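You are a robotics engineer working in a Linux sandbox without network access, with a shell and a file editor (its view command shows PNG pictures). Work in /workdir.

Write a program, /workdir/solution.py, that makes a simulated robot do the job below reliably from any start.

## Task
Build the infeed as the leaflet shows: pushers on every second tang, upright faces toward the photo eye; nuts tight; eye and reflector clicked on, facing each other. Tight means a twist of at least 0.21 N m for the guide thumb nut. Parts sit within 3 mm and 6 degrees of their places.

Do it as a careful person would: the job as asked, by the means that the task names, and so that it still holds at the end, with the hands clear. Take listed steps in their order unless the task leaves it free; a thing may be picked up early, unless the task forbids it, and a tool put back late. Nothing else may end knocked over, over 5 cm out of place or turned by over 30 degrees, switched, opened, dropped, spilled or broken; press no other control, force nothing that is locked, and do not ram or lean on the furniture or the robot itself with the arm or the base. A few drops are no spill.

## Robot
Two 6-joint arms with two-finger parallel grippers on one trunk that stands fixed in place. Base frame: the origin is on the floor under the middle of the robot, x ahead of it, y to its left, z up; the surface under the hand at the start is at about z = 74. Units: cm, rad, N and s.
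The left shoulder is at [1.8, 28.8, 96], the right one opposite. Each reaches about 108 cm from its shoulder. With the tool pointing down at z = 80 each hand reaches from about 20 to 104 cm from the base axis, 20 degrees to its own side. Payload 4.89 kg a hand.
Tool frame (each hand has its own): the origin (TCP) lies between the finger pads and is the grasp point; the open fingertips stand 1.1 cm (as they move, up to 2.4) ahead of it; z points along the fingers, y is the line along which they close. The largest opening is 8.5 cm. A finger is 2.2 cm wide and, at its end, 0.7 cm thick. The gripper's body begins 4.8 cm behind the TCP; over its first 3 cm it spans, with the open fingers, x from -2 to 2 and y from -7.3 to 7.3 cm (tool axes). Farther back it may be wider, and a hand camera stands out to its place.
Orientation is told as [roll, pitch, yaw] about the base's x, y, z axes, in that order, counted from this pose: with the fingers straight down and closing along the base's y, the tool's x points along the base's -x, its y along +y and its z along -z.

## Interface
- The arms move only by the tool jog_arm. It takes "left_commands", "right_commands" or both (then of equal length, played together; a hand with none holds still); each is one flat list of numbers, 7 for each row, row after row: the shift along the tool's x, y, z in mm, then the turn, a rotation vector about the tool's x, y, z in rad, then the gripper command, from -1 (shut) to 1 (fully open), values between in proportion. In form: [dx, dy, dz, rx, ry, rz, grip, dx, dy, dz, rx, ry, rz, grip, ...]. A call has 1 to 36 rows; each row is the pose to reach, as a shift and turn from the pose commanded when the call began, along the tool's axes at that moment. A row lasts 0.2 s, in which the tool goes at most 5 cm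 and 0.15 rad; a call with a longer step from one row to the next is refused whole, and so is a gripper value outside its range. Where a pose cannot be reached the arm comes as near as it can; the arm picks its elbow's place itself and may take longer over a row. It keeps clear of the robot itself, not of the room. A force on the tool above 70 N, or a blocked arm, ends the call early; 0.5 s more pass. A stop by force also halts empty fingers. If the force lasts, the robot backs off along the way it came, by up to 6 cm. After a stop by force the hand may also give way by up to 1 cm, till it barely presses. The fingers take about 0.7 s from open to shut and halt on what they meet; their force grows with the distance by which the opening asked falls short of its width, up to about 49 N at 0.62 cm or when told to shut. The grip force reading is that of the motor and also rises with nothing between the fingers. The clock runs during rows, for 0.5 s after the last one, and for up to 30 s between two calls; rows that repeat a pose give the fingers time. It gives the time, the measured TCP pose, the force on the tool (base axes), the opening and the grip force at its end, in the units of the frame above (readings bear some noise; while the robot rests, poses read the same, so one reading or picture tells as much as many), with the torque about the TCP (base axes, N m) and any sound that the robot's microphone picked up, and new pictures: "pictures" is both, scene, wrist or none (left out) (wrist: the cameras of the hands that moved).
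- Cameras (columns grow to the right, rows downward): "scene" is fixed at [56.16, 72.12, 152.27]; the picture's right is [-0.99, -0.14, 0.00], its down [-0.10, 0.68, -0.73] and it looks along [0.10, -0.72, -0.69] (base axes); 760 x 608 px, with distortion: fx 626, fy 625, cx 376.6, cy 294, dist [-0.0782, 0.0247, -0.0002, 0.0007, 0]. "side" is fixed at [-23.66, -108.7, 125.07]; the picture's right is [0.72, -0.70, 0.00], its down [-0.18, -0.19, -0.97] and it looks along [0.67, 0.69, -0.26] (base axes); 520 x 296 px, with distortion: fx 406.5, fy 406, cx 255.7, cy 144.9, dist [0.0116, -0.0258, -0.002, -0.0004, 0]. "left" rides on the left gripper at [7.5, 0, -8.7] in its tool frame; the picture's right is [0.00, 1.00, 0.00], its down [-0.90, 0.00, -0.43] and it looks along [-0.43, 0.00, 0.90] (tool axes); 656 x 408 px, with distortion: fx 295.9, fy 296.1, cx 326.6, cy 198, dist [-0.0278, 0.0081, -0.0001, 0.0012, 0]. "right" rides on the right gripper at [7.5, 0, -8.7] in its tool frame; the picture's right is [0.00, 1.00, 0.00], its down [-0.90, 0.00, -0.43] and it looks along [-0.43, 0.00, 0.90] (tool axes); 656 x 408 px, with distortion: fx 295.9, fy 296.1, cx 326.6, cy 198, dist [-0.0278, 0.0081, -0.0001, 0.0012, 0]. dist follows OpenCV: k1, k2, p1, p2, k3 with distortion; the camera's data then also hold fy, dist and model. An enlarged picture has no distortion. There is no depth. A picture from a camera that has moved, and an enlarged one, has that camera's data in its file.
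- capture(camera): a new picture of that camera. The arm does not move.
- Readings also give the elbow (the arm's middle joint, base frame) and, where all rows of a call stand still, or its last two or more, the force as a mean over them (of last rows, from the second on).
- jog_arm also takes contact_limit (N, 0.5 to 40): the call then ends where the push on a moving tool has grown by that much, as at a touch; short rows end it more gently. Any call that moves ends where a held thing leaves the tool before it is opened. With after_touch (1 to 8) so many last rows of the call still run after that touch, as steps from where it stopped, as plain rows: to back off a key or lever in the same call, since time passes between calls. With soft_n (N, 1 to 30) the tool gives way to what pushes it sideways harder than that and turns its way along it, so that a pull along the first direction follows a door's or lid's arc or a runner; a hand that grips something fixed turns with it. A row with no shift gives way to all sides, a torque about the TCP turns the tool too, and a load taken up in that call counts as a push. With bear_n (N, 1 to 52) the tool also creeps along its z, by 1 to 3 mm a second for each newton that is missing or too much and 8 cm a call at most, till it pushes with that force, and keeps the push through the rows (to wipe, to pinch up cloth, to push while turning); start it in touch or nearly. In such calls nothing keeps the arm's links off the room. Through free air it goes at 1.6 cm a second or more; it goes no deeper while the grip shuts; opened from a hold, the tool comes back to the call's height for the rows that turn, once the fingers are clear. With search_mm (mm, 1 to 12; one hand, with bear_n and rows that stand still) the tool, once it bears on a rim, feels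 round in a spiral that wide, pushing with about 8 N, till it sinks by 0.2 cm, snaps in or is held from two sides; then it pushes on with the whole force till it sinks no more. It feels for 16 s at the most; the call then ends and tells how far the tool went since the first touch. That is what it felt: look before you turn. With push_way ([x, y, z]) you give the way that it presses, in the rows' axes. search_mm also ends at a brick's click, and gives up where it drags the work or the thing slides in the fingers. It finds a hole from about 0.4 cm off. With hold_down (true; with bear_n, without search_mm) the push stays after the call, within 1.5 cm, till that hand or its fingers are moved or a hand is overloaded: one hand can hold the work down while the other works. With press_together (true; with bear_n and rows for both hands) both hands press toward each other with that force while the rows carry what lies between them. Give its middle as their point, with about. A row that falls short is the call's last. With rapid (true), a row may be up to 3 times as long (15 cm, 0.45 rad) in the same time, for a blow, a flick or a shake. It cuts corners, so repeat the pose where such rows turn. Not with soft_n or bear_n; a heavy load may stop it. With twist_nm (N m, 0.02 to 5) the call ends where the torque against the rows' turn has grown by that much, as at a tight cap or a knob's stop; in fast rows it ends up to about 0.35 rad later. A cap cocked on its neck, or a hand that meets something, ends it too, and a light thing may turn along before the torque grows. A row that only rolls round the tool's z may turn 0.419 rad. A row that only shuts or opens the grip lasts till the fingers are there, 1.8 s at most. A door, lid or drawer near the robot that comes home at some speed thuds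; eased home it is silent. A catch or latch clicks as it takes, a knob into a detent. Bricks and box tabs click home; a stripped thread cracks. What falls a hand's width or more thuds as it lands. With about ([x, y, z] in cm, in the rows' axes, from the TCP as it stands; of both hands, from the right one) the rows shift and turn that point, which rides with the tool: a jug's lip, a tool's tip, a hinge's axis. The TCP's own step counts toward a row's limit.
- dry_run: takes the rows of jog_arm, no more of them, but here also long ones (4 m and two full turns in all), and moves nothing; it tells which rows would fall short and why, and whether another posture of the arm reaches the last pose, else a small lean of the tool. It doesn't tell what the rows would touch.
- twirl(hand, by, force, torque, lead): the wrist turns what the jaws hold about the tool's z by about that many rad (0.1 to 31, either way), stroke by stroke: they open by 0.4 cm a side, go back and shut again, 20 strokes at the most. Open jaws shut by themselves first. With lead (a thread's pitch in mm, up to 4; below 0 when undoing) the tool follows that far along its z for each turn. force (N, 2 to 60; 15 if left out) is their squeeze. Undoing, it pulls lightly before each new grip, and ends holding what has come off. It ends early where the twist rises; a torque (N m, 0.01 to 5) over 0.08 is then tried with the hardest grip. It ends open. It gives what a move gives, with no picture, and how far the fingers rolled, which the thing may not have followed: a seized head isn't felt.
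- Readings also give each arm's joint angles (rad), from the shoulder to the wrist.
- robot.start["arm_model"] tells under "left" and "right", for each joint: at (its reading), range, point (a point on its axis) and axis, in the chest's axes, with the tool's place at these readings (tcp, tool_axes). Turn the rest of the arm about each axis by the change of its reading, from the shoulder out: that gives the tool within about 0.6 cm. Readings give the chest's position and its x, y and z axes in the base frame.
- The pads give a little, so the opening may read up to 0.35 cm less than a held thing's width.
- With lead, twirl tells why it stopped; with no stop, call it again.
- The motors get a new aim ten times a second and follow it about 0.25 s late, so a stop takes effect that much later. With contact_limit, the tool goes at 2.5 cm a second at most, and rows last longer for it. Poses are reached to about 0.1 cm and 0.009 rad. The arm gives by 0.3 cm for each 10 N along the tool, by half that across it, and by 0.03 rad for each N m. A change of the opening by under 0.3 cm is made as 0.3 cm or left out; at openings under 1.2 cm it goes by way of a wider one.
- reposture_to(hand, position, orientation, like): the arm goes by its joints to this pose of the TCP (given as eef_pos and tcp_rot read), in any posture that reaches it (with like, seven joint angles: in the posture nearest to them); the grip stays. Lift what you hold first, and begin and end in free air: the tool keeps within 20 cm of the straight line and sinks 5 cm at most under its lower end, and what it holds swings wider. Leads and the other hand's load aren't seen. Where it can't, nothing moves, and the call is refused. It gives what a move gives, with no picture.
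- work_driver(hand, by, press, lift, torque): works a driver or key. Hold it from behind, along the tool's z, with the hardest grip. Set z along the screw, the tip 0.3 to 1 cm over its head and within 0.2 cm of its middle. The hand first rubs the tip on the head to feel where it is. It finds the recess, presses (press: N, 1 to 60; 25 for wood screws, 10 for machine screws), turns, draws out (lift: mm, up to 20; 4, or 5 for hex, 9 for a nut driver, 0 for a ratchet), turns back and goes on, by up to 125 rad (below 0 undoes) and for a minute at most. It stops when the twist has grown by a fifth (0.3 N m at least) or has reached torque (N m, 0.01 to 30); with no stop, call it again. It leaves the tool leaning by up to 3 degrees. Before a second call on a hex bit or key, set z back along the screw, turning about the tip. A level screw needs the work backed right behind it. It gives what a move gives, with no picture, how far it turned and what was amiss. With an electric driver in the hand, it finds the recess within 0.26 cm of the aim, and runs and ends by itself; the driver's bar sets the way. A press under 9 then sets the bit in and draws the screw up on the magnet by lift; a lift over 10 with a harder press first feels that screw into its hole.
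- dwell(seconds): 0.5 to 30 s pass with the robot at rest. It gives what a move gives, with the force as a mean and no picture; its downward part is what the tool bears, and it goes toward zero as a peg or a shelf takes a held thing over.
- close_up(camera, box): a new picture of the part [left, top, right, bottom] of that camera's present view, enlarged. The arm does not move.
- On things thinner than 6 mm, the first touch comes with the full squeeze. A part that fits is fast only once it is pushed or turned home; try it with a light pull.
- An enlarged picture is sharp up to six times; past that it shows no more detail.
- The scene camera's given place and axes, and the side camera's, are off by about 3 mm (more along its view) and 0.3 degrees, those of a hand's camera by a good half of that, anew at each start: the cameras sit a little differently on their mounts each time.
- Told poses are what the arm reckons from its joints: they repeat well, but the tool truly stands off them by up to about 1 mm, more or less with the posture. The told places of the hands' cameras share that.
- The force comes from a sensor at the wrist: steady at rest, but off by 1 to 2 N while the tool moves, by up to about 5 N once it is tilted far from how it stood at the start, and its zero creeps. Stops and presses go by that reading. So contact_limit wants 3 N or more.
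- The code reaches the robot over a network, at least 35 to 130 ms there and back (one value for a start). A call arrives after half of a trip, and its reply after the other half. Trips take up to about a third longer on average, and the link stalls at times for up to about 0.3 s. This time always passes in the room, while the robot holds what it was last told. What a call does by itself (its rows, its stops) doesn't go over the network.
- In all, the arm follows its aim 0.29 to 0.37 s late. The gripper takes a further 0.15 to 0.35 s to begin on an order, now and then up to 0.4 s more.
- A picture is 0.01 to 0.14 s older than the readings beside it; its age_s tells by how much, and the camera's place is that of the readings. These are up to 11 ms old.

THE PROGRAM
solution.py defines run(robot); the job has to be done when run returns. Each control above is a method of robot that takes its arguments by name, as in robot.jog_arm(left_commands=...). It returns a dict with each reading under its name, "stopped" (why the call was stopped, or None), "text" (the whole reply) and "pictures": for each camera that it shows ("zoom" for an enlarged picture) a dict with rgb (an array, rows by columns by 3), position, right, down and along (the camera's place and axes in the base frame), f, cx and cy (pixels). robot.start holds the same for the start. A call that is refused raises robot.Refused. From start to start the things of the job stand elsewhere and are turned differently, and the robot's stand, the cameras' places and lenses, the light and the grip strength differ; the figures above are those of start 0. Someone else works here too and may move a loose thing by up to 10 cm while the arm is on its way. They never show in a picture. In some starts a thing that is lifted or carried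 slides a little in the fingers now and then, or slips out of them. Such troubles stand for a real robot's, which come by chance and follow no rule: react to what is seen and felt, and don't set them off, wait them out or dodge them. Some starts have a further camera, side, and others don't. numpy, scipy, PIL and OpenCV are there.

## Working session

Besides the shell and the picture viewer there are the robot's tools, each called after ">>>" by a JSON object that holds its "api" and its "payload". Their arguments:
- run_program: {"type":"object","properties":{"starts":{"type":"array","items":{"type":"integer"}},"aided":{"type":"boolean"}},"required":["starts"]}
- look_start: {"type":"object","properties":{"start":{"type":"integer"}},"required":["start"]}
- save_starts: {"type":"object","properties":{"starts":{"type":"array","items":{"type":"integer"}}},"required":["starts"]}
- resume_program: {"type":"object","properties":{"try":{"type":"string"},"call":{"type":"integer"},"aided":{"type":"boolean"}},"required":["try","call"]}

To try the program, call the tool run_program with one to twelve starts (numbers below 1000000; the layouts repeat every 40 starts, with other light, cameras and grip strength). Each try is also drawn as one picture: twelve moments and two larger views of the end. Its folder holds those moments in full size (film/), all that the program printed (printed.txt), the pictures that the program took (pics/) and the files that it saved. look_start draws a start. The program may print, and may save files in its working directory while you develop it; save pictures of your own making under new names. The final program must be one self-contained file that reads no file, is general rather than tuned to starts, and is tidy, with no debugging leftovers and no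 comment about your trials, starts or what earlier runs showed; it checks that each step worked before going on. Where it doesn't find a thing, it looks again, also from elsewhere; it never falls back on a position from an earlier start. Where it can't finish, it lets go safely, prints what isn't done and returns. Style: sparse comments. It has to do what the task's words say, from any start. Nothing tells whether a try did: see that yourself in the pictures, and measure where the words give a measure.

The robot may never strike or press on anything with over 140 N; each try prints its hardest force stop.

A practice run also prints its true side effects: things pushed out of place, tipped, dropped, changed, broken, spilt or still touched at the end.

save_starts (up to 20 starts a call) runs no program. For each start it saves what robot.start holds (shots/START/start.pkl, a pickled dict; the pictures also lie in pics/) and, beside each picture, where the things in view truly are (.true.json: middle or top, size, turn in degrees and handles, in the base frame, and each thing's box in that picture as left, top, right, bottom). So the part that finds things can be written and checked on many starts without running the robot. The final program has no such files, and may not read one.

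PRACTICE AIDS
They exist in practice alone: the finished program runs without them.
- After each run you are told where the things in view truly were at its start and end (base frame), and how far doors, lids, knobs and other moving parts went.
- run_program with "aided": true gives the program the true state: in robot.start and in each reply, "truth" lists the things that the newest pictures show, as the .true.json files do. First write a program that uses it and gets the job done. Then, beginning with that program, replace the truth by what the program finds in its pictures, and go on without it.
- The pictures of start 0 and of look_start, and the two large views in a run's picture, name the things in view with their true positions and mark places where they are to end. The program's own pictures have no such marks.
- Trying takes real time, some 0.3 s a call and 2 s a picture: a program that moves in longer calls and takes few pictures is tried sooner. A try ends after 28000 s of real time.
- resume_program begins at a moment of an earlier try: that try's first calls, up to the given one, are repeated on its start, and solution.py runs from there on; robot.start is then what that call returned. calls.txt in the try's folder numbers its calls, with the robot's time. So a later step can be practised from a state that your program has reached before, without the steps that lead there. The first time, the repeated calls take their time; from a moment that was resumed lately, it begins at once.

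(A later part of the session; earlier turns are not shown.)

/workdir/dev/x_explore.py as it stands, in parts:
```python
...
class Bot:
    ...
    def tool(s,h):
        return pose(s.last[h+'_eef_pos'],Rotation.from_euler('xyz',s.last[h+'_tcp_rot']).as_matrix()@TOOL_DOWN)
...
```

>>> {"api": "run_program", "payload": {"starts": [0,5,6,13]}}

```text
start 0: the program ran to its end; ended at 1266 s after 360 calls; force stops 0; side effects: none; picture: runs/011_start0/film.png
truly, at the start (base frame, cm): chain pusher middle [62.6, -3.7, 76.3], turned 34.0 degrees; chain pusher middle [57.1, 7.7, 76.3], turned 16.0 degrees; chain pusher middle [61.2, -15.4, 76.3], turned 132.0 degrees; chain pusher middle [58.4, -9.0, 76.3], turned 151.0 degrees; wear strip middle [70.2, 20.1, 74.6], turned -11.0 degrees; side guide middle [73.1, -23.5, 75.0], turned 166.0 degrees; wear strip middle [77.7, 31.3, 74.6], turned 173.0 degrees; side guide middle [65.4, -31.5, 75.0], turned -1.0 degrees; guide thumb nut middle [62.5, 1.8, 75.6], turned -24.0 degrees; guide thumb nut middle [91.3, -33.7, 75.6], turned 9.0 degrees; guide thumb nut middle [56.1, -38.4, 75.6], turned 169.0 degrees; guide thumb nut middle [54.0, -22.1, 75.6], turned 52.0 degrees; photo eye middle [73.0, -52.1, 75.2], turned -130.0 degrees; reflector middle [77.5, -41.4, 75.1], turned 175.0 degrees
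truly, at the end (base frame, cm): chain pusher middle [74.0, -7.1, 80.5], turned -90.0 degrees; chain pusher middle [74.0, -14.7, 80.5], turned -90.0 degrees; chain pusher middle [74.0, 0.5, 80.5], turned -90.0 degrees; chain pusher middle [74.0, 8.1, 80.5], turned -90.0 degrees; wear strip middle [70.6, -3.3, 79.1], turned 90.0 degrees; side guide middle [70.7, -3.4, 80.7], turned -90.0 degrees; wear strip middle [77.5, -3.3, 79.1], turned 90.0 degrees; side guide middle [77.3, -3.3, 80.7], turned 90.0 degrees; guide thumb nut middle [70.5, 5.2, 81.7], turned -23.0 degrees; guide thumb nut middle [70.5, -11.8, 81.7], turned 97.0 degrees; guide thumb nut middle [77.5, 5.2, 81.7], turned 172.0 degrees; guide thumb nut middle [77.5, -11.8, 81.7], turned 143.0 degrees; photo eye middle [78.2, -19.5, 81.5], turned -90.0 degrees; reflector middle [70.2, -19.5, 81.5], turned -90.0 degrees
d[-0.01  0.02  0.02] r[0. 0. 0.] s0.76 n172
RISE 0.017812139978076402
#321 t1096 MOVE reflector right [ 77.48 -41.29  75.06] s0.96 -> [ 51.85 -30.32  74.  ] staging w2.4 open4.0 lean 37,52 slide [0. 0. 0.] cost 7.2
     fit inspect reflector v[124, 125] d[ 0.04 -0.07  0.  ] r[-0. -0. -0.] s0.84 n360
     fit take reflector v[126] d[-0.03 -0.11  0.  ] r[0.  0.  0.2] s0.88 n88
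   #328 grip 0.0 -> gap 2.39 48.5 F [ 1.3  0.  -0.1]
     fit sight_in_hand reflector v[127] d[0.01 0.01 0.  ] r[-0.  0. -0.] s0.87 n65
     fit sight_in_hand reflector v[127] d[ 0.08  0.01 -0.09] r[-0.   0.2 -0. ] s0.90 n65
   #334 jog_arm {'contact_limit': 4} tcp [ 53.65 -30.39  77.55] F [ 3.3  0.4 -1.7] gap 2.39 stopped="stopped in row 10 (right hand): the force on the tool changed by as much as was asked; the commanded pose now lies on the row's line, as far along as the tool got" right joints allow a turn about the tool's z of: [2.967, -2.967] | stopped in row 10 (right hand): the force on the tool changed by as much as was asked; the commanded pose now lies on the row's line, as far along as the tool got
   #335 grip 4.0 -> gap 4.0 0.2 F [ 3.3  0.3 -2. ]
#336 t1124 MOVE reflector left [ 52.02 -30.32  75.8 ] s1.12 -> [ 70.01 -19.51  79.66] final w2.4 open4.0 lean 0,0 slide [0. 0. 0.] cost 0.0
     fit inspect reflector v[128, 129] d[-0.01 -0.01  0.  ] r[ 0.   0.  -0.3] s0.91 n300
     fit take reflector v[130] d[-0.05  0.01  0.  ] r[ 0.   0.  -0.1] s0.88 n166
   #345 grip 0.0 -> gap 2.39 48.9 F [-0.3 -0.7  1.5]
     fit sight_in_hand reflector v[131] d[-0.01 -0.01 -0.  ] r[-0.  0.  0.] s0.84 n106
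     fit sight_in_hand reflector v[131] d[ 0.01 -0.01 -0.02] r[0. 0. 0.] s0.84 n106
     fit sight_in_hand reflector v[132] d[-0.01 -0.01  0.  ] r[0. 0. 0.] s0.84 n106
     fit sight_in_hand reflector v[132] d[-0.   -0.01 -0.02] r[-0. -0.  0.] s0.84 n106
     fit seen_conveyor conveyor v[133] d[-0.02  0.    0.01] r[0. 0. 0.] s0.76 n244
LEFT 0.14202185871846496
   #354 jog_arm {'bear_n': 48, 'push_way': [-0.0, -0.0019999986666669333, 0.9999980000006667]} tcp [ 70.01 -19.52  83.48] F [-12.7   7.2  47.3] gap 2.39 stopped=None left joints allow a turn about the tool's z of: [0.524, -5.585] | heard: snap
LEFT -0.06797814128152879
   #355 grip 4.0 -> gap 4.08 0.1 F [-0.1 -0.6  1.2]
     fit seen_conveyor conveyor v[134] d[-0.02  0.03 -0.01] r[0. 0. 0.] s0.82 n282
     fit rise_over_place reflector v[135] d[-0.03 -0.01  0.04] r[0. 0. 0.] s0.90 n165
RISE 0.04018940889241662
real time 1162 cpu 24

start 5: the program ran to its end; ended at 1336 s after 394 calls; force stops 0; side effects: none; picture: runs/011_start5/film.png
truly, at the start (base frame, cm): chain pusher middle [65.8, -0.6, 76.3], turned 158.0 degrees; chain pusher middle [80.3, 9.0, 76.3], turned -93.0 degrees; chain pusher middle [69.7, -5.6, 76.3], turned -78.0 degrees; chain pusher middle [68.0, -28.9, 76.3], turned -42.0 degrees; wear strip middle [70.4, 17.6, 74.6], turned 1.0 degrees; side guide middle [70.8, -36.7, 75.0], turned -8.0 degrees; wear strip middle [71.0, 26.2, 74.6], turned -6.0 degrees; side guide middle [73.9, -56.0, 75.0], turned -170.0 degrees; guide thumb nut middle [62.3, -18.3, 75.6], turned -124.0 degrees; guide thumb nut middle [90.6, -16.2, 75.6], turned -155.0 degrees; guide thumb nut middle [60.0, -24.9, 75.6], turned 81.0 degrees; guide thumb nut middle [57.8, 3.9, 75.6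], turned 49.0 degrees; photo eye middle [75.6, -28.9, 75.2], turned 25.0 degrees; reflector middle [89.5, -28.6, 75.1], turned 15.0 degrees
truly, at the end (base frame, cm): chain pusher middle [79.0, 3.1, 80.5], turned -90.0 degrees; chain pusher middle [79.0, -4.5, 80.5], turned -90.0 degrees; chain pusher middle [79.0, -19.8, 80.5], turned -90.0 degrees; chain pusher middle [79.0, -12.1, 80.5], turned -90.0 degrees; wear strip middle [82.5, -8.3, 79.1], turned 90.0 degrees; side guide middle [82.3, -8.3, 80.7], turned 90.0 degrees; wear strip middle [75.4, -8.3, 79.1], turned 90.0 degrees; side guide middle [75.7, -8.3, 80.7], turned -90.0 degrees; guide thumb nut middle [75.5, -16.8, 81.7], turned -121.0 degrees; guide thumb nut middle [82.5, -16.8, 81.7], turned 120.0 degrees; guide thumb nut middle [82.5, 0.2, 81.7], turned 86.0 degrees; guide thumb nut middle [75.5, 0.2, 81.7], turned -39.0 degrees; photo eye middle [83.2, -24.5, 81.5], turned -90.0 degrees; reflector middle [75.2, -24.5, 81.5], turned -90.0 degrees
[133] d[-0.01  0.02  0.1 ] r[0. 0. 0.] s0.78 n172
RISE 0.09742497615805235
#358 t1175 MOVE reflector right [ 89.36 -28.76  75.06] s1.12 -> [ 56.74 -26.25  74.  ] staging w2.4 open4.0 lean 37,52 slide [0. 0. 0.] cost 7.0
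     fit inspect reflector v[134, 135] d[0.07 0.07 0.  ] r[-0.  -0.   0.4] s0.81 n360
     fit take reflector v[136] d[-0.01  0.08  0.  ] r[-0.   0.   0.6] s0.88 n88
   #365 grip 0.0 -> gap 2.4 39.6 F [-0.4 -1.1  2.2]
     fit sight_in_hand reflector v[137] d[ 0.04  0.03 -0.  ] r[0. 0. 0.] s0.92 n64
     fit sight_in_hand reflector v[137] d[ 0.04  0.03 -0.  ] r[ 0.  -0.4  0. ] s0.94 n66
   #371 jog_arm {'contact_limit': 4} tcp [ 58.63 -26.29  77.54] F [0.7 0.  1.9] gap 2.4 stopped="stopped in row 9 (right hand): the force on the tool changed by as much as was asked; the commanded pose now lies on the row's line, as far along as the tool got" right joints allow a turn about the tool's z of: [2.967, -2.967] | stopped in row 9 (right hand): the force on the tool changed by as much as was asked; the commanded pose now lies on the row's line, as far along as the tool got
   #372 grip 4.0 -> gap 4.0 0.0 F [1.4 0.3 0.8]
#373 t1202 MOVE reflector right [ 56.91 -26.25  75.8 ] s1.10 -> [ 74.92 -24.51  79.66] final w2.4 open4.0 lean 0,0 slide [0. 0. 0.] cost 0.0
     fit inspect reflector v[138, 139] d[-0.01 -0.04  0.  ] r[ 0.   0.  -0.2] s0.86 n274
     fit take reflector v[140] d[ 0.03 -0.01  0.  ] r[ 0.   0.  -0.1] s0.90 n120
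   #380 grip 0.0 -> gap 2.4 39.7 F [0.3 0.4 0.2]
     fit sight_in_hand reflector v[141] d[-0.01  0.02  0.  ] r[-0.  0.  0.] s0.90 n61
     fit sight_in_hand reflector v[141] d[-0.03  0.02  0.02] r[ 0.   0.7 -0. ] s0.93 n61
     fit sight_in_hand reflector v[142] d[-0.    0.02 -0.  ] r[ 0. -0.  0.] s0.90 n61
     fit sight_in_hand reflector v[142] d[-0.03  0.02  0.02] r[ 0.   0.8 -0. ] s0.94 n61
     fit seen_conveyor conveyor v[143] d[ 0.09 -0.04  0.1 ] r[0. 0. 0.] s0.64 n195
LEFT 0.06194625555984601
   #389 jog_arm {'bear_n': 48, 'push_way': [0.004999979166692708, -0.0, 0.9999875000260416]} tcp [ 74.9  -24.51  83.44] F [-12.8  -2.2  49.1] gap 2.4 stopped=None right joints allow a turn about the tool's z of: [2.967, -2.967] | heard: snap
LEFT -0.11805374444016081
   #390 grip 4.0 -> gap 3.96 0.0 F [0.2 0.3 0.9]
     fit seen_conveyor conveyor v[144] d[-0.02 -0.05  0.11] r[0. 0. 0.] s0.64 n400
     fit rise_over_place reflector v[145] d[ 0.05  0.04 -0.03] r[0. 0. 0.] s0.88 n119
RISE -0.028388582451142952
real time 1231 cpu 28

start 6: the program crashed; ended at 1207 s after 337 calls; force stops 0; side effects: none; picture: runs/011_start6/film.png
truly, at the start (base frame, cm): chain pusher middle [64.0, 18.0, 76.3], turned 77.0 degrees; chain pusher middle [64.6, 27.4, 76.3], turned 61.0 degrees; chain pusher middle [52.2, 12.0, 76.3], turned 159.0 degrees; chain pusher middle [65.1, 9.8, 76.3], turned -60.0 degrees; wear strip middle [64.4, 39.1, 74.6], turned -2.0 degrees; side guide middle [93.1, -16.7, 75.0], turned 109.0 degrees; wear strip middle [69.1, 58.9, 74.6], turned 79.0 degrees; side guide middle [56.5, -27.5, 75.0], turned -118.0 degrees; guide thumb nut middle [66.7, -7.5, 75.6], turned -129.0 degrees; guide thumb nut middle [74.6, -6.9,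 75.6], turned 61.0 degrees; guide thumb nut middle [53.0, 24.6, 75.6], turned -175.0 degrees; guide thumb nut middle [57.0, 15.4, 75.6], turned 127.0 degrees; photo eye middle [59.3, -5.7, 75.2], turned -61.0 degrees; reflector middle [82.0, -5.7, 75.1], turned 120.0 degrees
truly, at the end (base frame, cm): chain pusher middle [74.0, 12.8, 80.5], turned -90.0 degrees; chain pusher middle [74.0, 20.5, 80.5], turned -90.0 degrees; chain pusher middle [74.0, 5.2, 80.5], turned -90.0 degrees; chain pusher middle [74.0, 28.1, 80.5], turned -90.0 degrees; wear strip middle [70.5, 16.7, 79.1], turned -90.0 degrees; side guide middle [70.8, 16.7, 80.7], turned -90.0 degrees; wear strip middle [77.5, 16.7, 79.1], turned 90.0 degrees; side guide middle [77.3, 16.6, 80.7], turned 90.0 degrees; guide thumb nut middle [77.5, 8.2, 81.7], turned -37.0 degrees; guide thumb nut middle [70.5, 25.2, 81.7], turned -109.0 degrees; guide thumb nut middle [77.5, 25.2, 81.7], turned 103.0 degrees; guide thumb nut middle [70.5, 8.2, 81.7], turned 41.0 degrees; photo eye middle [51.7, -8.0, 75.2], turned -84.0 degrees; reflector middle [82.0, -5.7, 75.1], turned 120.0 degrees
nspect photo eye v[124, 125] d[ 0.17 -0.19  0.  ] r[0.  0.  3.7] s0.39 n304
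Trying again: the photo eye is no longer where it was
real time 1129 cpu 25
Traceback (most recent call last):
  File "solution.py", line 1444, in carry_out
    move = self.take(move)
  File "solution.py", line 1338, in take
    self.inspect(arm, part)
    ~~~~~~~~~~~~^^^^^^^^^^^
  File "solution.py", line 1289, in inspect
    raise Trouble(f"the {kind.name} is no longer where it was")
<run_path>.Trouble: the photo eye is no longer where it was

During handling of the above exception, another exception occurred:

Traceback (most recent call last):
  File "solution.py", line 1560, in run
    _run(robot)
    ~~~~^^^^^^^
  File "solution.py", line 1500, in run
    job.build()
    ~~~~~~~~~^^
  File "solution.py", line 1492, in build
    self.carry_out(move)
    ~~~~~~~~~~~~~~^^^^^^
  File "solution.py", line 1550, in carry_out
    return _carry(self, m)
  File "solution.py", line 1454, in carry_out
    self.recover(move)
    ~~~~~~~~~~~~^^^^^^
  File "solution.py", line 1435, in recover
    self.let_go(arm, max(arm.opening, arm.gap + 1.0))
    ~~~~~~~~~~~^^^^^^^^^^^^^^^^^^^^^^^^^^^^^^^^^^^^^^
  File "solution.py", line 1377, in let_go
    arm.grip(opening)
    ~~~~~~~~^^^^^^^^^
  File "solution.py", line 1529, in grip
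    _grip(self, o); print(f"   #{LOG['n']} grip {o:.1f} -> gap {self.gap} {self.read('finger_force')} F {np.array(self.read('force'))}")
    ~~~~~^^^^^^^^^
  File "solution.py", line 902, in grip
    self.move(opening=opening, hold=2)
    ~~~~~~~~~^^^^^^^^^^^^^^^^^^^^^^^^^
  File "solution.py", line 896, in move
    stopped = self.call("jog_arm", aim, **{f"{self.hand}_commands": list(map(float, rows))}, **options)["stopped"]
              ~~~~~~~~~^^^^^^^^^^^^^^^^^^^^^^^^^^^^^^^^^^^^^^^^^^^^^^^^^^^^^^^^^^^^^^^^^^^^^^^^^^^^^^^^
  File "solution.py", line 1520, in call
    r = _call(self, control, aim, **k); LOG['n'] += 1
  File "solution.py", line 862, in call
    reply = getattr(self.robot, control)(**arguments)
Refused: 1.2423529411764704 is not a number from -1 to 1

start 13: the program ran to its end; ended at 1343 s after 411 calls; force stops 0; side effects: none; picture: runs/011_start13/film.png
truly, at the start (base frame, cm): chain pusher middle [62.8, 21.5, 76.3], turned -28.0 degrees; chain pusher middle [59.0, 7.8, 76.3], turned 104.0 degrees; chain pusher middle [53.4, -2.5, 76.3], turned 16.0 degrees; chain pusher middle [78.9, -25.3, 76.3], turned 4.0 degrees; wear strip middle [62.4, 28.7, 74.6], turned 0.0 degrees; side guide middle [95.8, -24.6, 75.0], turned 176.0 degrees; wear strip middle [76.7, 44.0, 74.6], turned -2.0 degrees; side guide middle [57.9, -37.8, 75.0], turned 84.0 degrees; guide thumb nut middle [72.7, -17.8, 75.6], turned -107.0 degrees; guide thumb nut middle [64.6, 9.0, 75.6], turned 146.0 degrees; guide thumb nut middle [62.5, -2.2, 75.6], turned -178.0 degrees; guide thumb nut middle [58.9, 13.5, 75.6], turned -111.0 degrees; photo eye middle [59.8, -8.8, 75.2], turned 102.0 degrees; reflector middle [64.0, -15.6, 75.1],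 turned 85.0 degrees
truly, at the end (base frame, cm): chain pusher middle [74.0, -4.7, 80.5], turned -90.0 degrees; chain pusher middle [74.0, 10.5, 80.5], turned -90.0 degrees; chain pusher middle [74.0, 2.9, 80.5], turned -90.0 degrees; chain pusher middle [74.0, 18.1, 80.5], turned -90.0 degrees; wear strip middle [70.5, 6.7, 79.1], turned -90.0 degrees; side guide middle [77.3, 6.7, 80.7], turned 90.0 degrees; wear strip middle [77.5, 6.7, 79.1], turned -90.0 degrees; side guide middle [70.7, 6.7, 80.7], turned -90.0 degrees; guide thumb nut middle [77.5, -1.8, 81.7], turned 167.0 degrees; guide thumb nut middle [70.5, -1.8, 81.7], turned 53.0 degrees; guide thumb nut middle [70.5, 15.2, 81.7], turned -176.0 degrees; guide thumb nut middle [77.5, 15.2, 81.7], turned 166.0 degrees; photo eye middle [78.2, -9.5, 81.5], turned -90.0 degrees; reflector middle [70.2, -9.5, 81.5], turned -90.0 degrees
ar along as the tool got
   #370 grip 4.0 -> gap 4.0 0.0 F [-0.2 -1.3  1.8]
#371 t1165 MOVE reflector right [ 54.99 -14.35  75.06] s1.18 -> [ 54.99 -14.53  74.  ] staging w2.4 open4.0 lean 37,52 slide [0. 0. 0.] cost 7.0
     fit inspect reflector v[135, 136] d[ 0.04 -0.06  0.  ] r[-0.  -0.  -0.4] s0.92 n304
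     fit take reflector v[137] d[-0.   -0.02  0.  ] r[0. 0. 0.] s0.95 n134
   #380 grip 0.0 -> gap 2.4 40.6 F [-0.2 -1.9  0.6]
     fit sight_in_hand reflector v[138] d[ 0.08 -0.03  0.  ] r[ 0. -0. -0.] s0.86 n80
     fit sight_in_hand reflector v[138] d[ 0.09 -0.04 -0.04] r[ 0.  -3.5 -0. ] s0.89 n80
   #387 jog_arm {'contact_limit': 4} tcp [ 55.01 -12.65  77.67] F [-1.  -2.7 -0.7] gap 2.4 stopped="stopped in row 9 (right hand): the force on the tool changed by as much as was asked; the commanded pose now lies on the row's line, as far along as the tool got" right joints allow a turn about the tool's z of: [0.524, -5.411] | stopped in row 9 (right hand): the force on the tool changed by as much as was asked; the commanded pose now lies on the row's line, as far along as the tool got
   #388 grip 4.0 -> gap 4.0 0.0 F [-1.4 -2.6 -1.5]
#389 t1199 MOVE reflector right [ 54.99 -14.35  75.8 ] s1.21 -> [69.99 -9.56 79.66] final w2.4 open4.0 lean 0,0 slide [0. 0. 0.] cost 0.0
     fit inspect reflector v[139, 140] d[-0.04  0.06  0.  ] r[0.  0.  0.2] s0.93 n274
     fit take reflector v[141] d[0.04 0.   0.  ] r[0. 0. 0.] s0.88 n119
   #397 grip 0.0 -> gap 2.4 40.7 F [-0.1 -1.3  0.5]
     fit sight_in_hand reflector v[142] d[ 0.04 -0.04  0.  ] r[0. 0. 0.] s0.87 n60
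     fit sight_in_hand reflector v[142] d[-0.03 -0.04  0.08] r[-0.  1.  0.] s0.92 n60
     fit sight_in_hand reflector v[143] d[ 0.05 -0.03  0.  ] r[-0. -0. -0.] s0.87 n62
     fit sight_in_hand reflector v[143] d[-0.04 -0.03  0.1 ] r[-0.   1.1 -0. ] s0.94 n60
     fit seen_conveyor conveyor v[144] d[-0.05 -0.09  0.07] r[0. 0. 0.] s0.83 n265
LEFT 0.09832171938400336
   #406 jog_arm {'bear_n': 48, 'push_way': [0.003999989333341866, -0.0019999826666989334, 0.9999900000273332]} tcp [70.02 -9.62 83.44] F [-8.6 -5.3 48.9] gap 2.4 stopped=None right joints allow a turn about the tool's z of: [2.793, -3.316] | heard: snap
LEFT -0.04167828061599721
   #407 grip 4.0 -> gap 3.96 0.0 F [ 0.  -1.   0.4]
     fit seen_conveyor conveyor v[145] d[-0.04 -0.07  0.02] r[0. 0. 0.] s0.76 n391
     fit rise_over_place reflector v[146] d[0.06 0.03 0.07] r[0. 0. 0.] s0.91 n135
RISE 0.06827646207649707
real time 1234 cpu 27
```

```bash
cd /workdir; cat > tmp/pr.sh <<'EOF'
#!/bin/bash
# compact print of a run's log
sed -E -e 's/(left|right) joints allow a turn about the tool.s z of: \[[^]]*\]//' -e 's/stopped=.stopped in row ([0-9]+) \((left|right) hand\): the force on the tool changed by as much as was asked.*/TOUCH row \1/' -e "s/'push_way': \[[^]]*\]//" -e 's/([0-9]\.[0-9]{2})[0-9]{4,}/\1/g' /workdir/runs/$1/printed.txt
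EOF
chmod +x tmp/pr.sh; tmp/pr.sh 011_start0 | grep -v ' fit ' | cut -c1-520
```

```text
#33 t52 MOVE pusher left [ 61.2  -15.39  76.28] s1.10 -> [74.    0.5  78.18] final w1.6 open3.2 lean 0,0 slide [0. 0. 0.] cost 0.0
   #40 grip 0.0 -> gap 1.61 49.2 F [-0.5 -0.7  0.5]
LEFT 0.00
   #49 grip 3.2 -> gap 3.2 0.1 F [-0.1 -0.4 -0.2]
RISE 1.17
#52 t85 MOVE pusher left [58.35 -8.98 76.28] s1.03 -> [73.99  8.12 78.18] final w1.6 open3.2 lean 0,0 slide [0. 0. 0.] cost 0.0
   #59 grip 0.0 -> gap 1.61 48.9 F [-0.6 -0.5  0.6]
LEFT 0.00
   #68 grip 3.2 -> gap 3.2 0.1 F [-0.4 -0.7  0.1]
RISE 0.20
#71 t115 MOVE pusher left [57.04  7.76 76.28] s1.10 -> [ 74.01 -14.74  78.18] final w1.6 open3.2 lean 0,0 slide [0. 0. 0.] cost 0.0
   #78 grip 0.0 -> gap 1.61 49.5 F [-0.1 -0.1  0. ]
LEFT -0.02
   #87 grip 3.2 -> gap 3.2 0.0 F [ 0.6 -0.9  0.4]
RISE 0.12
#90 t146 MOVE pusher right [62.59 -3.76 76.28] s1.07 -> [74.   -7.12 78.18] final w1.6 open3.2 lean 0,0 slide [0. 0. 0.] cost 0.0
   #98 grip 0.0 -> gap 1.61 48.4 F [0.  0.6 0. ]
LEFT 0.01
   #107 grip 3.2 -> gap 3.2 0.1 F [-0.3  0.   0.3]
RISE 0.17
#110 t179 MOVE wear strip right [70.22 20.16 74.59] s1.10 -> [70.5  -3.31 78.4 ] final w4.8 open6.4 lean 0,0 slide [0. 0. 0.] cost 0.0
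   #116 grip 0.0 -> gap 4.81 48.7 F [0.3 0.3 0.4]
LEFT -0.00
   #125 grip 6.4 -> gap 6.45 0.1 F [0.  0.3 0.2]
RISE 0.09
#127 t205 MOVE wear strip left [77.71 31.4  74.59] s1.09 -> [77.5 -3.3 78.4] final w4.8 open6.4 lean 0,0 slide [0. 0. 0.] cost 0.0
   #132 jog_arm {'contact_limit': 8} tcp [77.71 31.33 76.91] F [-0.1 -1.6  0.6] gap 6.47 TOUCH row 9
Trying again: the fingers met something on the way to the wear strip
   #134 grip 7.5 -> gap 7.49 0.0 F [-0.3 -1.1  0.3]
#137 t221 MOVE wear strip left [82.23 33.88 74.59] s1.03 -> [77.5 -3.3 78.4] final w4.8 open6.4 lean 0,0 slide [-0.6 -0.   0. ] cost 0.2
   #143 grip 0.0 -> gap 4.81 48.5 F [-1.  -0.7 -0.1]
LEFT 0.05
   #152 grip 6.4 -> gap 6.45 0.0 F [-0.4 -0.8  0.2]
RISE 0.09
#154 t249 MOVE side guide right [ 73.1  -23.5   75.03] s1.00 -> [70.5  -3.31 79.59] final w0.4 open1.4 lean 0,0 slide [ 0.  -0.6  0. ] cost 0.5
   #162 grip 0.0 -> gap 0.39 45.7 F [ 0.6  1.  -0.1]
LEFT 0.18
   #178 grip 2.0 -> gap 2.0 0.0 F [0.  0.  0.5]
RISE 0.17
#180 t292 MOVE side guide right [ 65.43 -31.55  75.03] s0.95 -> [77.5  -3.3  79.59] final w0.4 open2.0 lean 0,0 slide [0. 0. 0.] cost 0.0
   #186 grip 0.0 -> gap 0.39 45.4 F [-0.5 -0.1  0.2]
LEFT 0.15
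   #195 grip 2.0 -> gap 2.0 0.1 F [ 0.  -0.1 -0.5]
RISE 0.28
#197 t321 MOVE thumb nut right [ 91.29 -33.65  75.59] s1.13 -> [ 70.51 -11.81  79.96] final w2.8 open4.4 lean 0,0 slide [0. 0. 0.] cost 0.0
   #204 grip 0.0 -> gap 2.81 48.6 F [0.3 0.1 0.4]
   #212 jog_arm {'contact_limit': 8} tcp [ 70.38 -11.79  85.31] F [-0.4  0.3  0.8] gap 2.81 TOUCH row 7
LEFT 0.90
   #213 twirl {'hand': 'right', 'by': 31, 'force': 20, 'torque': 0.35, 'lead': 1.25} tcp [ 70.47 -11.84  85.08] F [ 0.6  0.1 -0.4] gap 4.11 stopped=None fingers rolled: 20.769 | strokes: 7
   #214 twirl {'hand': 'right', 'by': 31, 'force': 20, 'torque': 0.35, 'lead': 1.25} tcp [ 70.51 -11.83  84.86] F [0.2 0.8 0. ] gap 4.16 stopped=None fingers rolled: 15.708 | strokes: 6
   #215 twirl {'hand': 'right', 'by': 31, 'force': 20, 'torque': 0.35, 'lead': 1.25} tcp [ 70.49 -11.78  84.86] F [0.4 0.3 0.3] gap 4.16 stopped='the twist at the wrist rose to the torque asked for' fingers rolled: 1.065 | strokes: 3 | stopped: the twist at the wrist rose to the torque asked for
LEFT 0.45
   #216 grip 4.4 -> gap 4.45 0.1 F [0.5 0.  0.1]
RISE -0.00
#219 t481 MOVE thumb nut right [ 53.9  -22.09  75.59] s1.10 -> [ 77.51 -11.8   79.96] final w2.8 open4.4 lean 0,0 slide [0. 0. 0.] cost 0.0
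   #226 grip 0.0 -> gap 2.81 49.3 F [0.1 0.3 0.3]
   #234 jog_arm {'contact_limit': 8} tcp [ 77.44 -11.85  85.4 ] F [ 0.6  0.3 -0.1] gap 2.81 TOUCH row 5
LEFT 0.92
   #235 twirl {'hand': 'right', 'by': 31, 'force': 20, 'torque': 0.35, 'lead': 1.25} tcp [ 77.48 -11.91  85.05] F [0.7 0.4 0.2] gap 4.11 stopped=None fingers rolled: 18.326 | strokes: 7
   #236 twirl {'hand': 'right', 'by': 31, 'force': 20, 'torque': 0.35, 'lead': 1.25} tcp [ 77.49 -11.84  84.76] F [ 0.5  0.9 -0.1] gap 4.11 stopped=None fingers rolled: 15.708 | strokes: 6
   #237 twirl {'hand': 'right', 'by': 31, 'force': 20, 'torque': 0.35, 'lead': 1.25} tcp [ 77.53 -11.85  84.74] F [ 0.4  0.5 -0.7] gap 4.16 stopped='the twist at the wrist rose to the torque asked for' fingers rolled: 3.578 | strokes: 4 | stopped: the twist at the wrist rose to the torque asked for
LEFT 0.26
   #238 grip 4.4 -> gap 4.45 0.1 F [ 0.1  0.4 -0.9]
RISE -0.09
#241 t687 MOVE thumb nut right [62.51  1.83 75.59] s1.09 -> [70.49  5.19 79.96] final w2.8 open4.4 lean 0,0 slide [0. 0. 0.] cost 0.0
   #248 grip 0.0 -> gap 2.81 49.2 F [1.1 0.4 0.5]
   #256 jog_arm {'contact_limit': 8} tcp [70.52  5.17 85.38] F [ 0.6  1.1 -0.3] gap 2.81 TOUCH row 5
LEFT 0.97
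   #257 twirl {'hand': 'right', 'by': 31, 'force': 20, 'torque': 0.35, 'lead': 1.25} tcp [70.5   5.18 85.13] F [ 1.2 -0.1 -0.4] gap 4.11 stopped=None fingers rolled: 17.628 | strokes: 7
   #258 twirl {'hand': 'right', 'by': 31, 'force': 20, 'torque': 0.35, 'lead': 1.25} tcp [70.54  5.19 84.91] F [ 0.8 -0.2 -0.3] gap 4.16 stopped=None fingers rolled: 15.708 | strokes: 6
   #259 twirl {'hand': 'right', 'by': 31, 'force': 20, 'torque': 0.35, 'lead': 1.25} tcp [70.53  5.19 84.88] F [ 1.   0.3 -0.5] gap 4.11 stopped='the twist at the wrist rose to the torque asked for' fingers rolled: 4.451 | strokes: 4 | stopped: the twist at the wrist rose to the torque asked for
LEFT 0.47
   #260 grip 4.4 -> gap 4.45 0.1 F [ 0.6  0.1 -0.2]
RISE 0.10
#263 t859 MOVE thumb nut right [ 56.09 -38.35  75.59] s1.15 -> [77.49  5.2  79.96] final w2.8 open4.4 lean 0,0 slide [0. 0. 0.] cost 0.0
   #270 grip 0.0 -> gap 2.81 48.8 F [ 0.5 -0.1  0.1]
   #278 jog_arm {'contact_limit': 8} tcp [77.51  5.18 85.45] F [2.  0.1 0.5] gap 2.81 TOUCH row 5
LEFT 0.92
   #279 twirl {'hand': 'right', 'by': 31, 'force': 20, 'torque': 0.35, 'lead': 1.25} tcp [77.53  5.17 85.2 ] F [ 1.5  0.1 -0.4] gap 4.16 stopped=None fingers rolled: 20.595 | strokes: 7
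   #280 twirl {'hand': 'right', 'by': 31, 'force': 20, 'torque': 0.35, 'lead': 1.25} tcp [77.55  5.2  84.95] F [ 1.9  0.4 -0.9] gap 4.16 stopped=None fingers rolled: 15.708 | strokes: 6
   #281 twirl {'hand': 'right', 'by': 31, 'force': 20, 'torque': 0.35, 'lead': 1.25} tcp [77.53  5.17 84.9 ] F [ 0.8  0.2 -0.3] gap 4.16 stopped='the twist at the wrist rose to the torque asked for' fingers rolled: 1.449 | strokes: 3 | stopped: the twist at the wrist rose to the torque asked for
LEFT 0.37
   #282 grip 4.4 -> gap 4.45 0.0 F [ 0.8  0.4 -0.3]
RISE 0.02
#285 t1037 MOVE photo eye right [ 72.95 -52.06  75.18] s1.00 -> [ 52.19 -30.42  74.  ] staging w3.6 open5.2 lean 45,45 slide [0. 0. 0.] cost 7.6
   #292 grip 0.0 -> gap 3.59 48.3 F [-0.4  0.2 -0.8]
   #298 jog_arm {'contact_limit': 4} tcp [ 52.72 -29.17  77.86] F [ 1.5 -0.7 -0.5] gap 3.59 TOUCH row 9
   #299 grip 5.2 -> gap 5.28 0.1 F [ 1.2 -0.8 -1.2]
#300 t1062 MOVE photo eye right [ 52.02 -30.32  75.8 ] s1.08 -> [ 78.01 -19.5   79.66] final w2.4 open4.0 lean 0,0 slide [0. 0. 0.] cost 0.0
   #308 grip 0.0 -> gap 2.39 49.2 F [ 0.4 -0.2 -0.8]
LEFT 0.11
   #317 jog_arm {'bear_n': 48, } tcp [ 78.03 -19.54  83.43] F [-12.7  -2.6  47.1] gap 2.39 stopped=None  | heard: snap
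LEFT -0.10
   #318 grip 4.0 -> gap 4.08 0.1 F [ 0.6  0.8 -0.7]
RISE 0.01
#321 t1096 MOVE reflector right [ 77.48 -41.29  75.06] s0.96 -> [ 51.85 -30.32  74.  ] staging w2.4 open4.0 lean 37,52 slide [0. 0. 0.] cost 7.2
   #328 grip 0.0 -> gap 2.39 48.5 F [ 1.3  0.  -0.1]
   #334 jog_arm {'contact_limit': 4} tcp [ 53.65 -30.39  77.55] F [ 3.3  0.4 -1.7] gap 2.39 TOUCH row 10
   #335 grip 4.0 -> gap 4.0 0.2 F [ 3.3  0.3 -2. ]
#336 t1124 MOVE reflector left [ 52.02 -30.32  75.8 ] s1.12 -> [ 70.01 -19.51  79.66] final w2.4 open4.0 lean 0,0 slide [0. 0. 0.] cost 0.0
   #345 grip 0.0 -> gap 2.39 48.9 F [-0.3 -0.7  1.5]
LEFT 0.14
   #354 jog_arm {'bear_n': 48, } tcp [ 70.01 -19.52  83.48] F [-12.7   7.2  47.3] gap 2.39 stopped=None  | heard: snap
LEFT -0.06
   #355 grip 4.0 -> gap 4.08 0.1 F [-0.1 -0.6  1.2]
RISE 0.04
real time 1162 cpu 24
```

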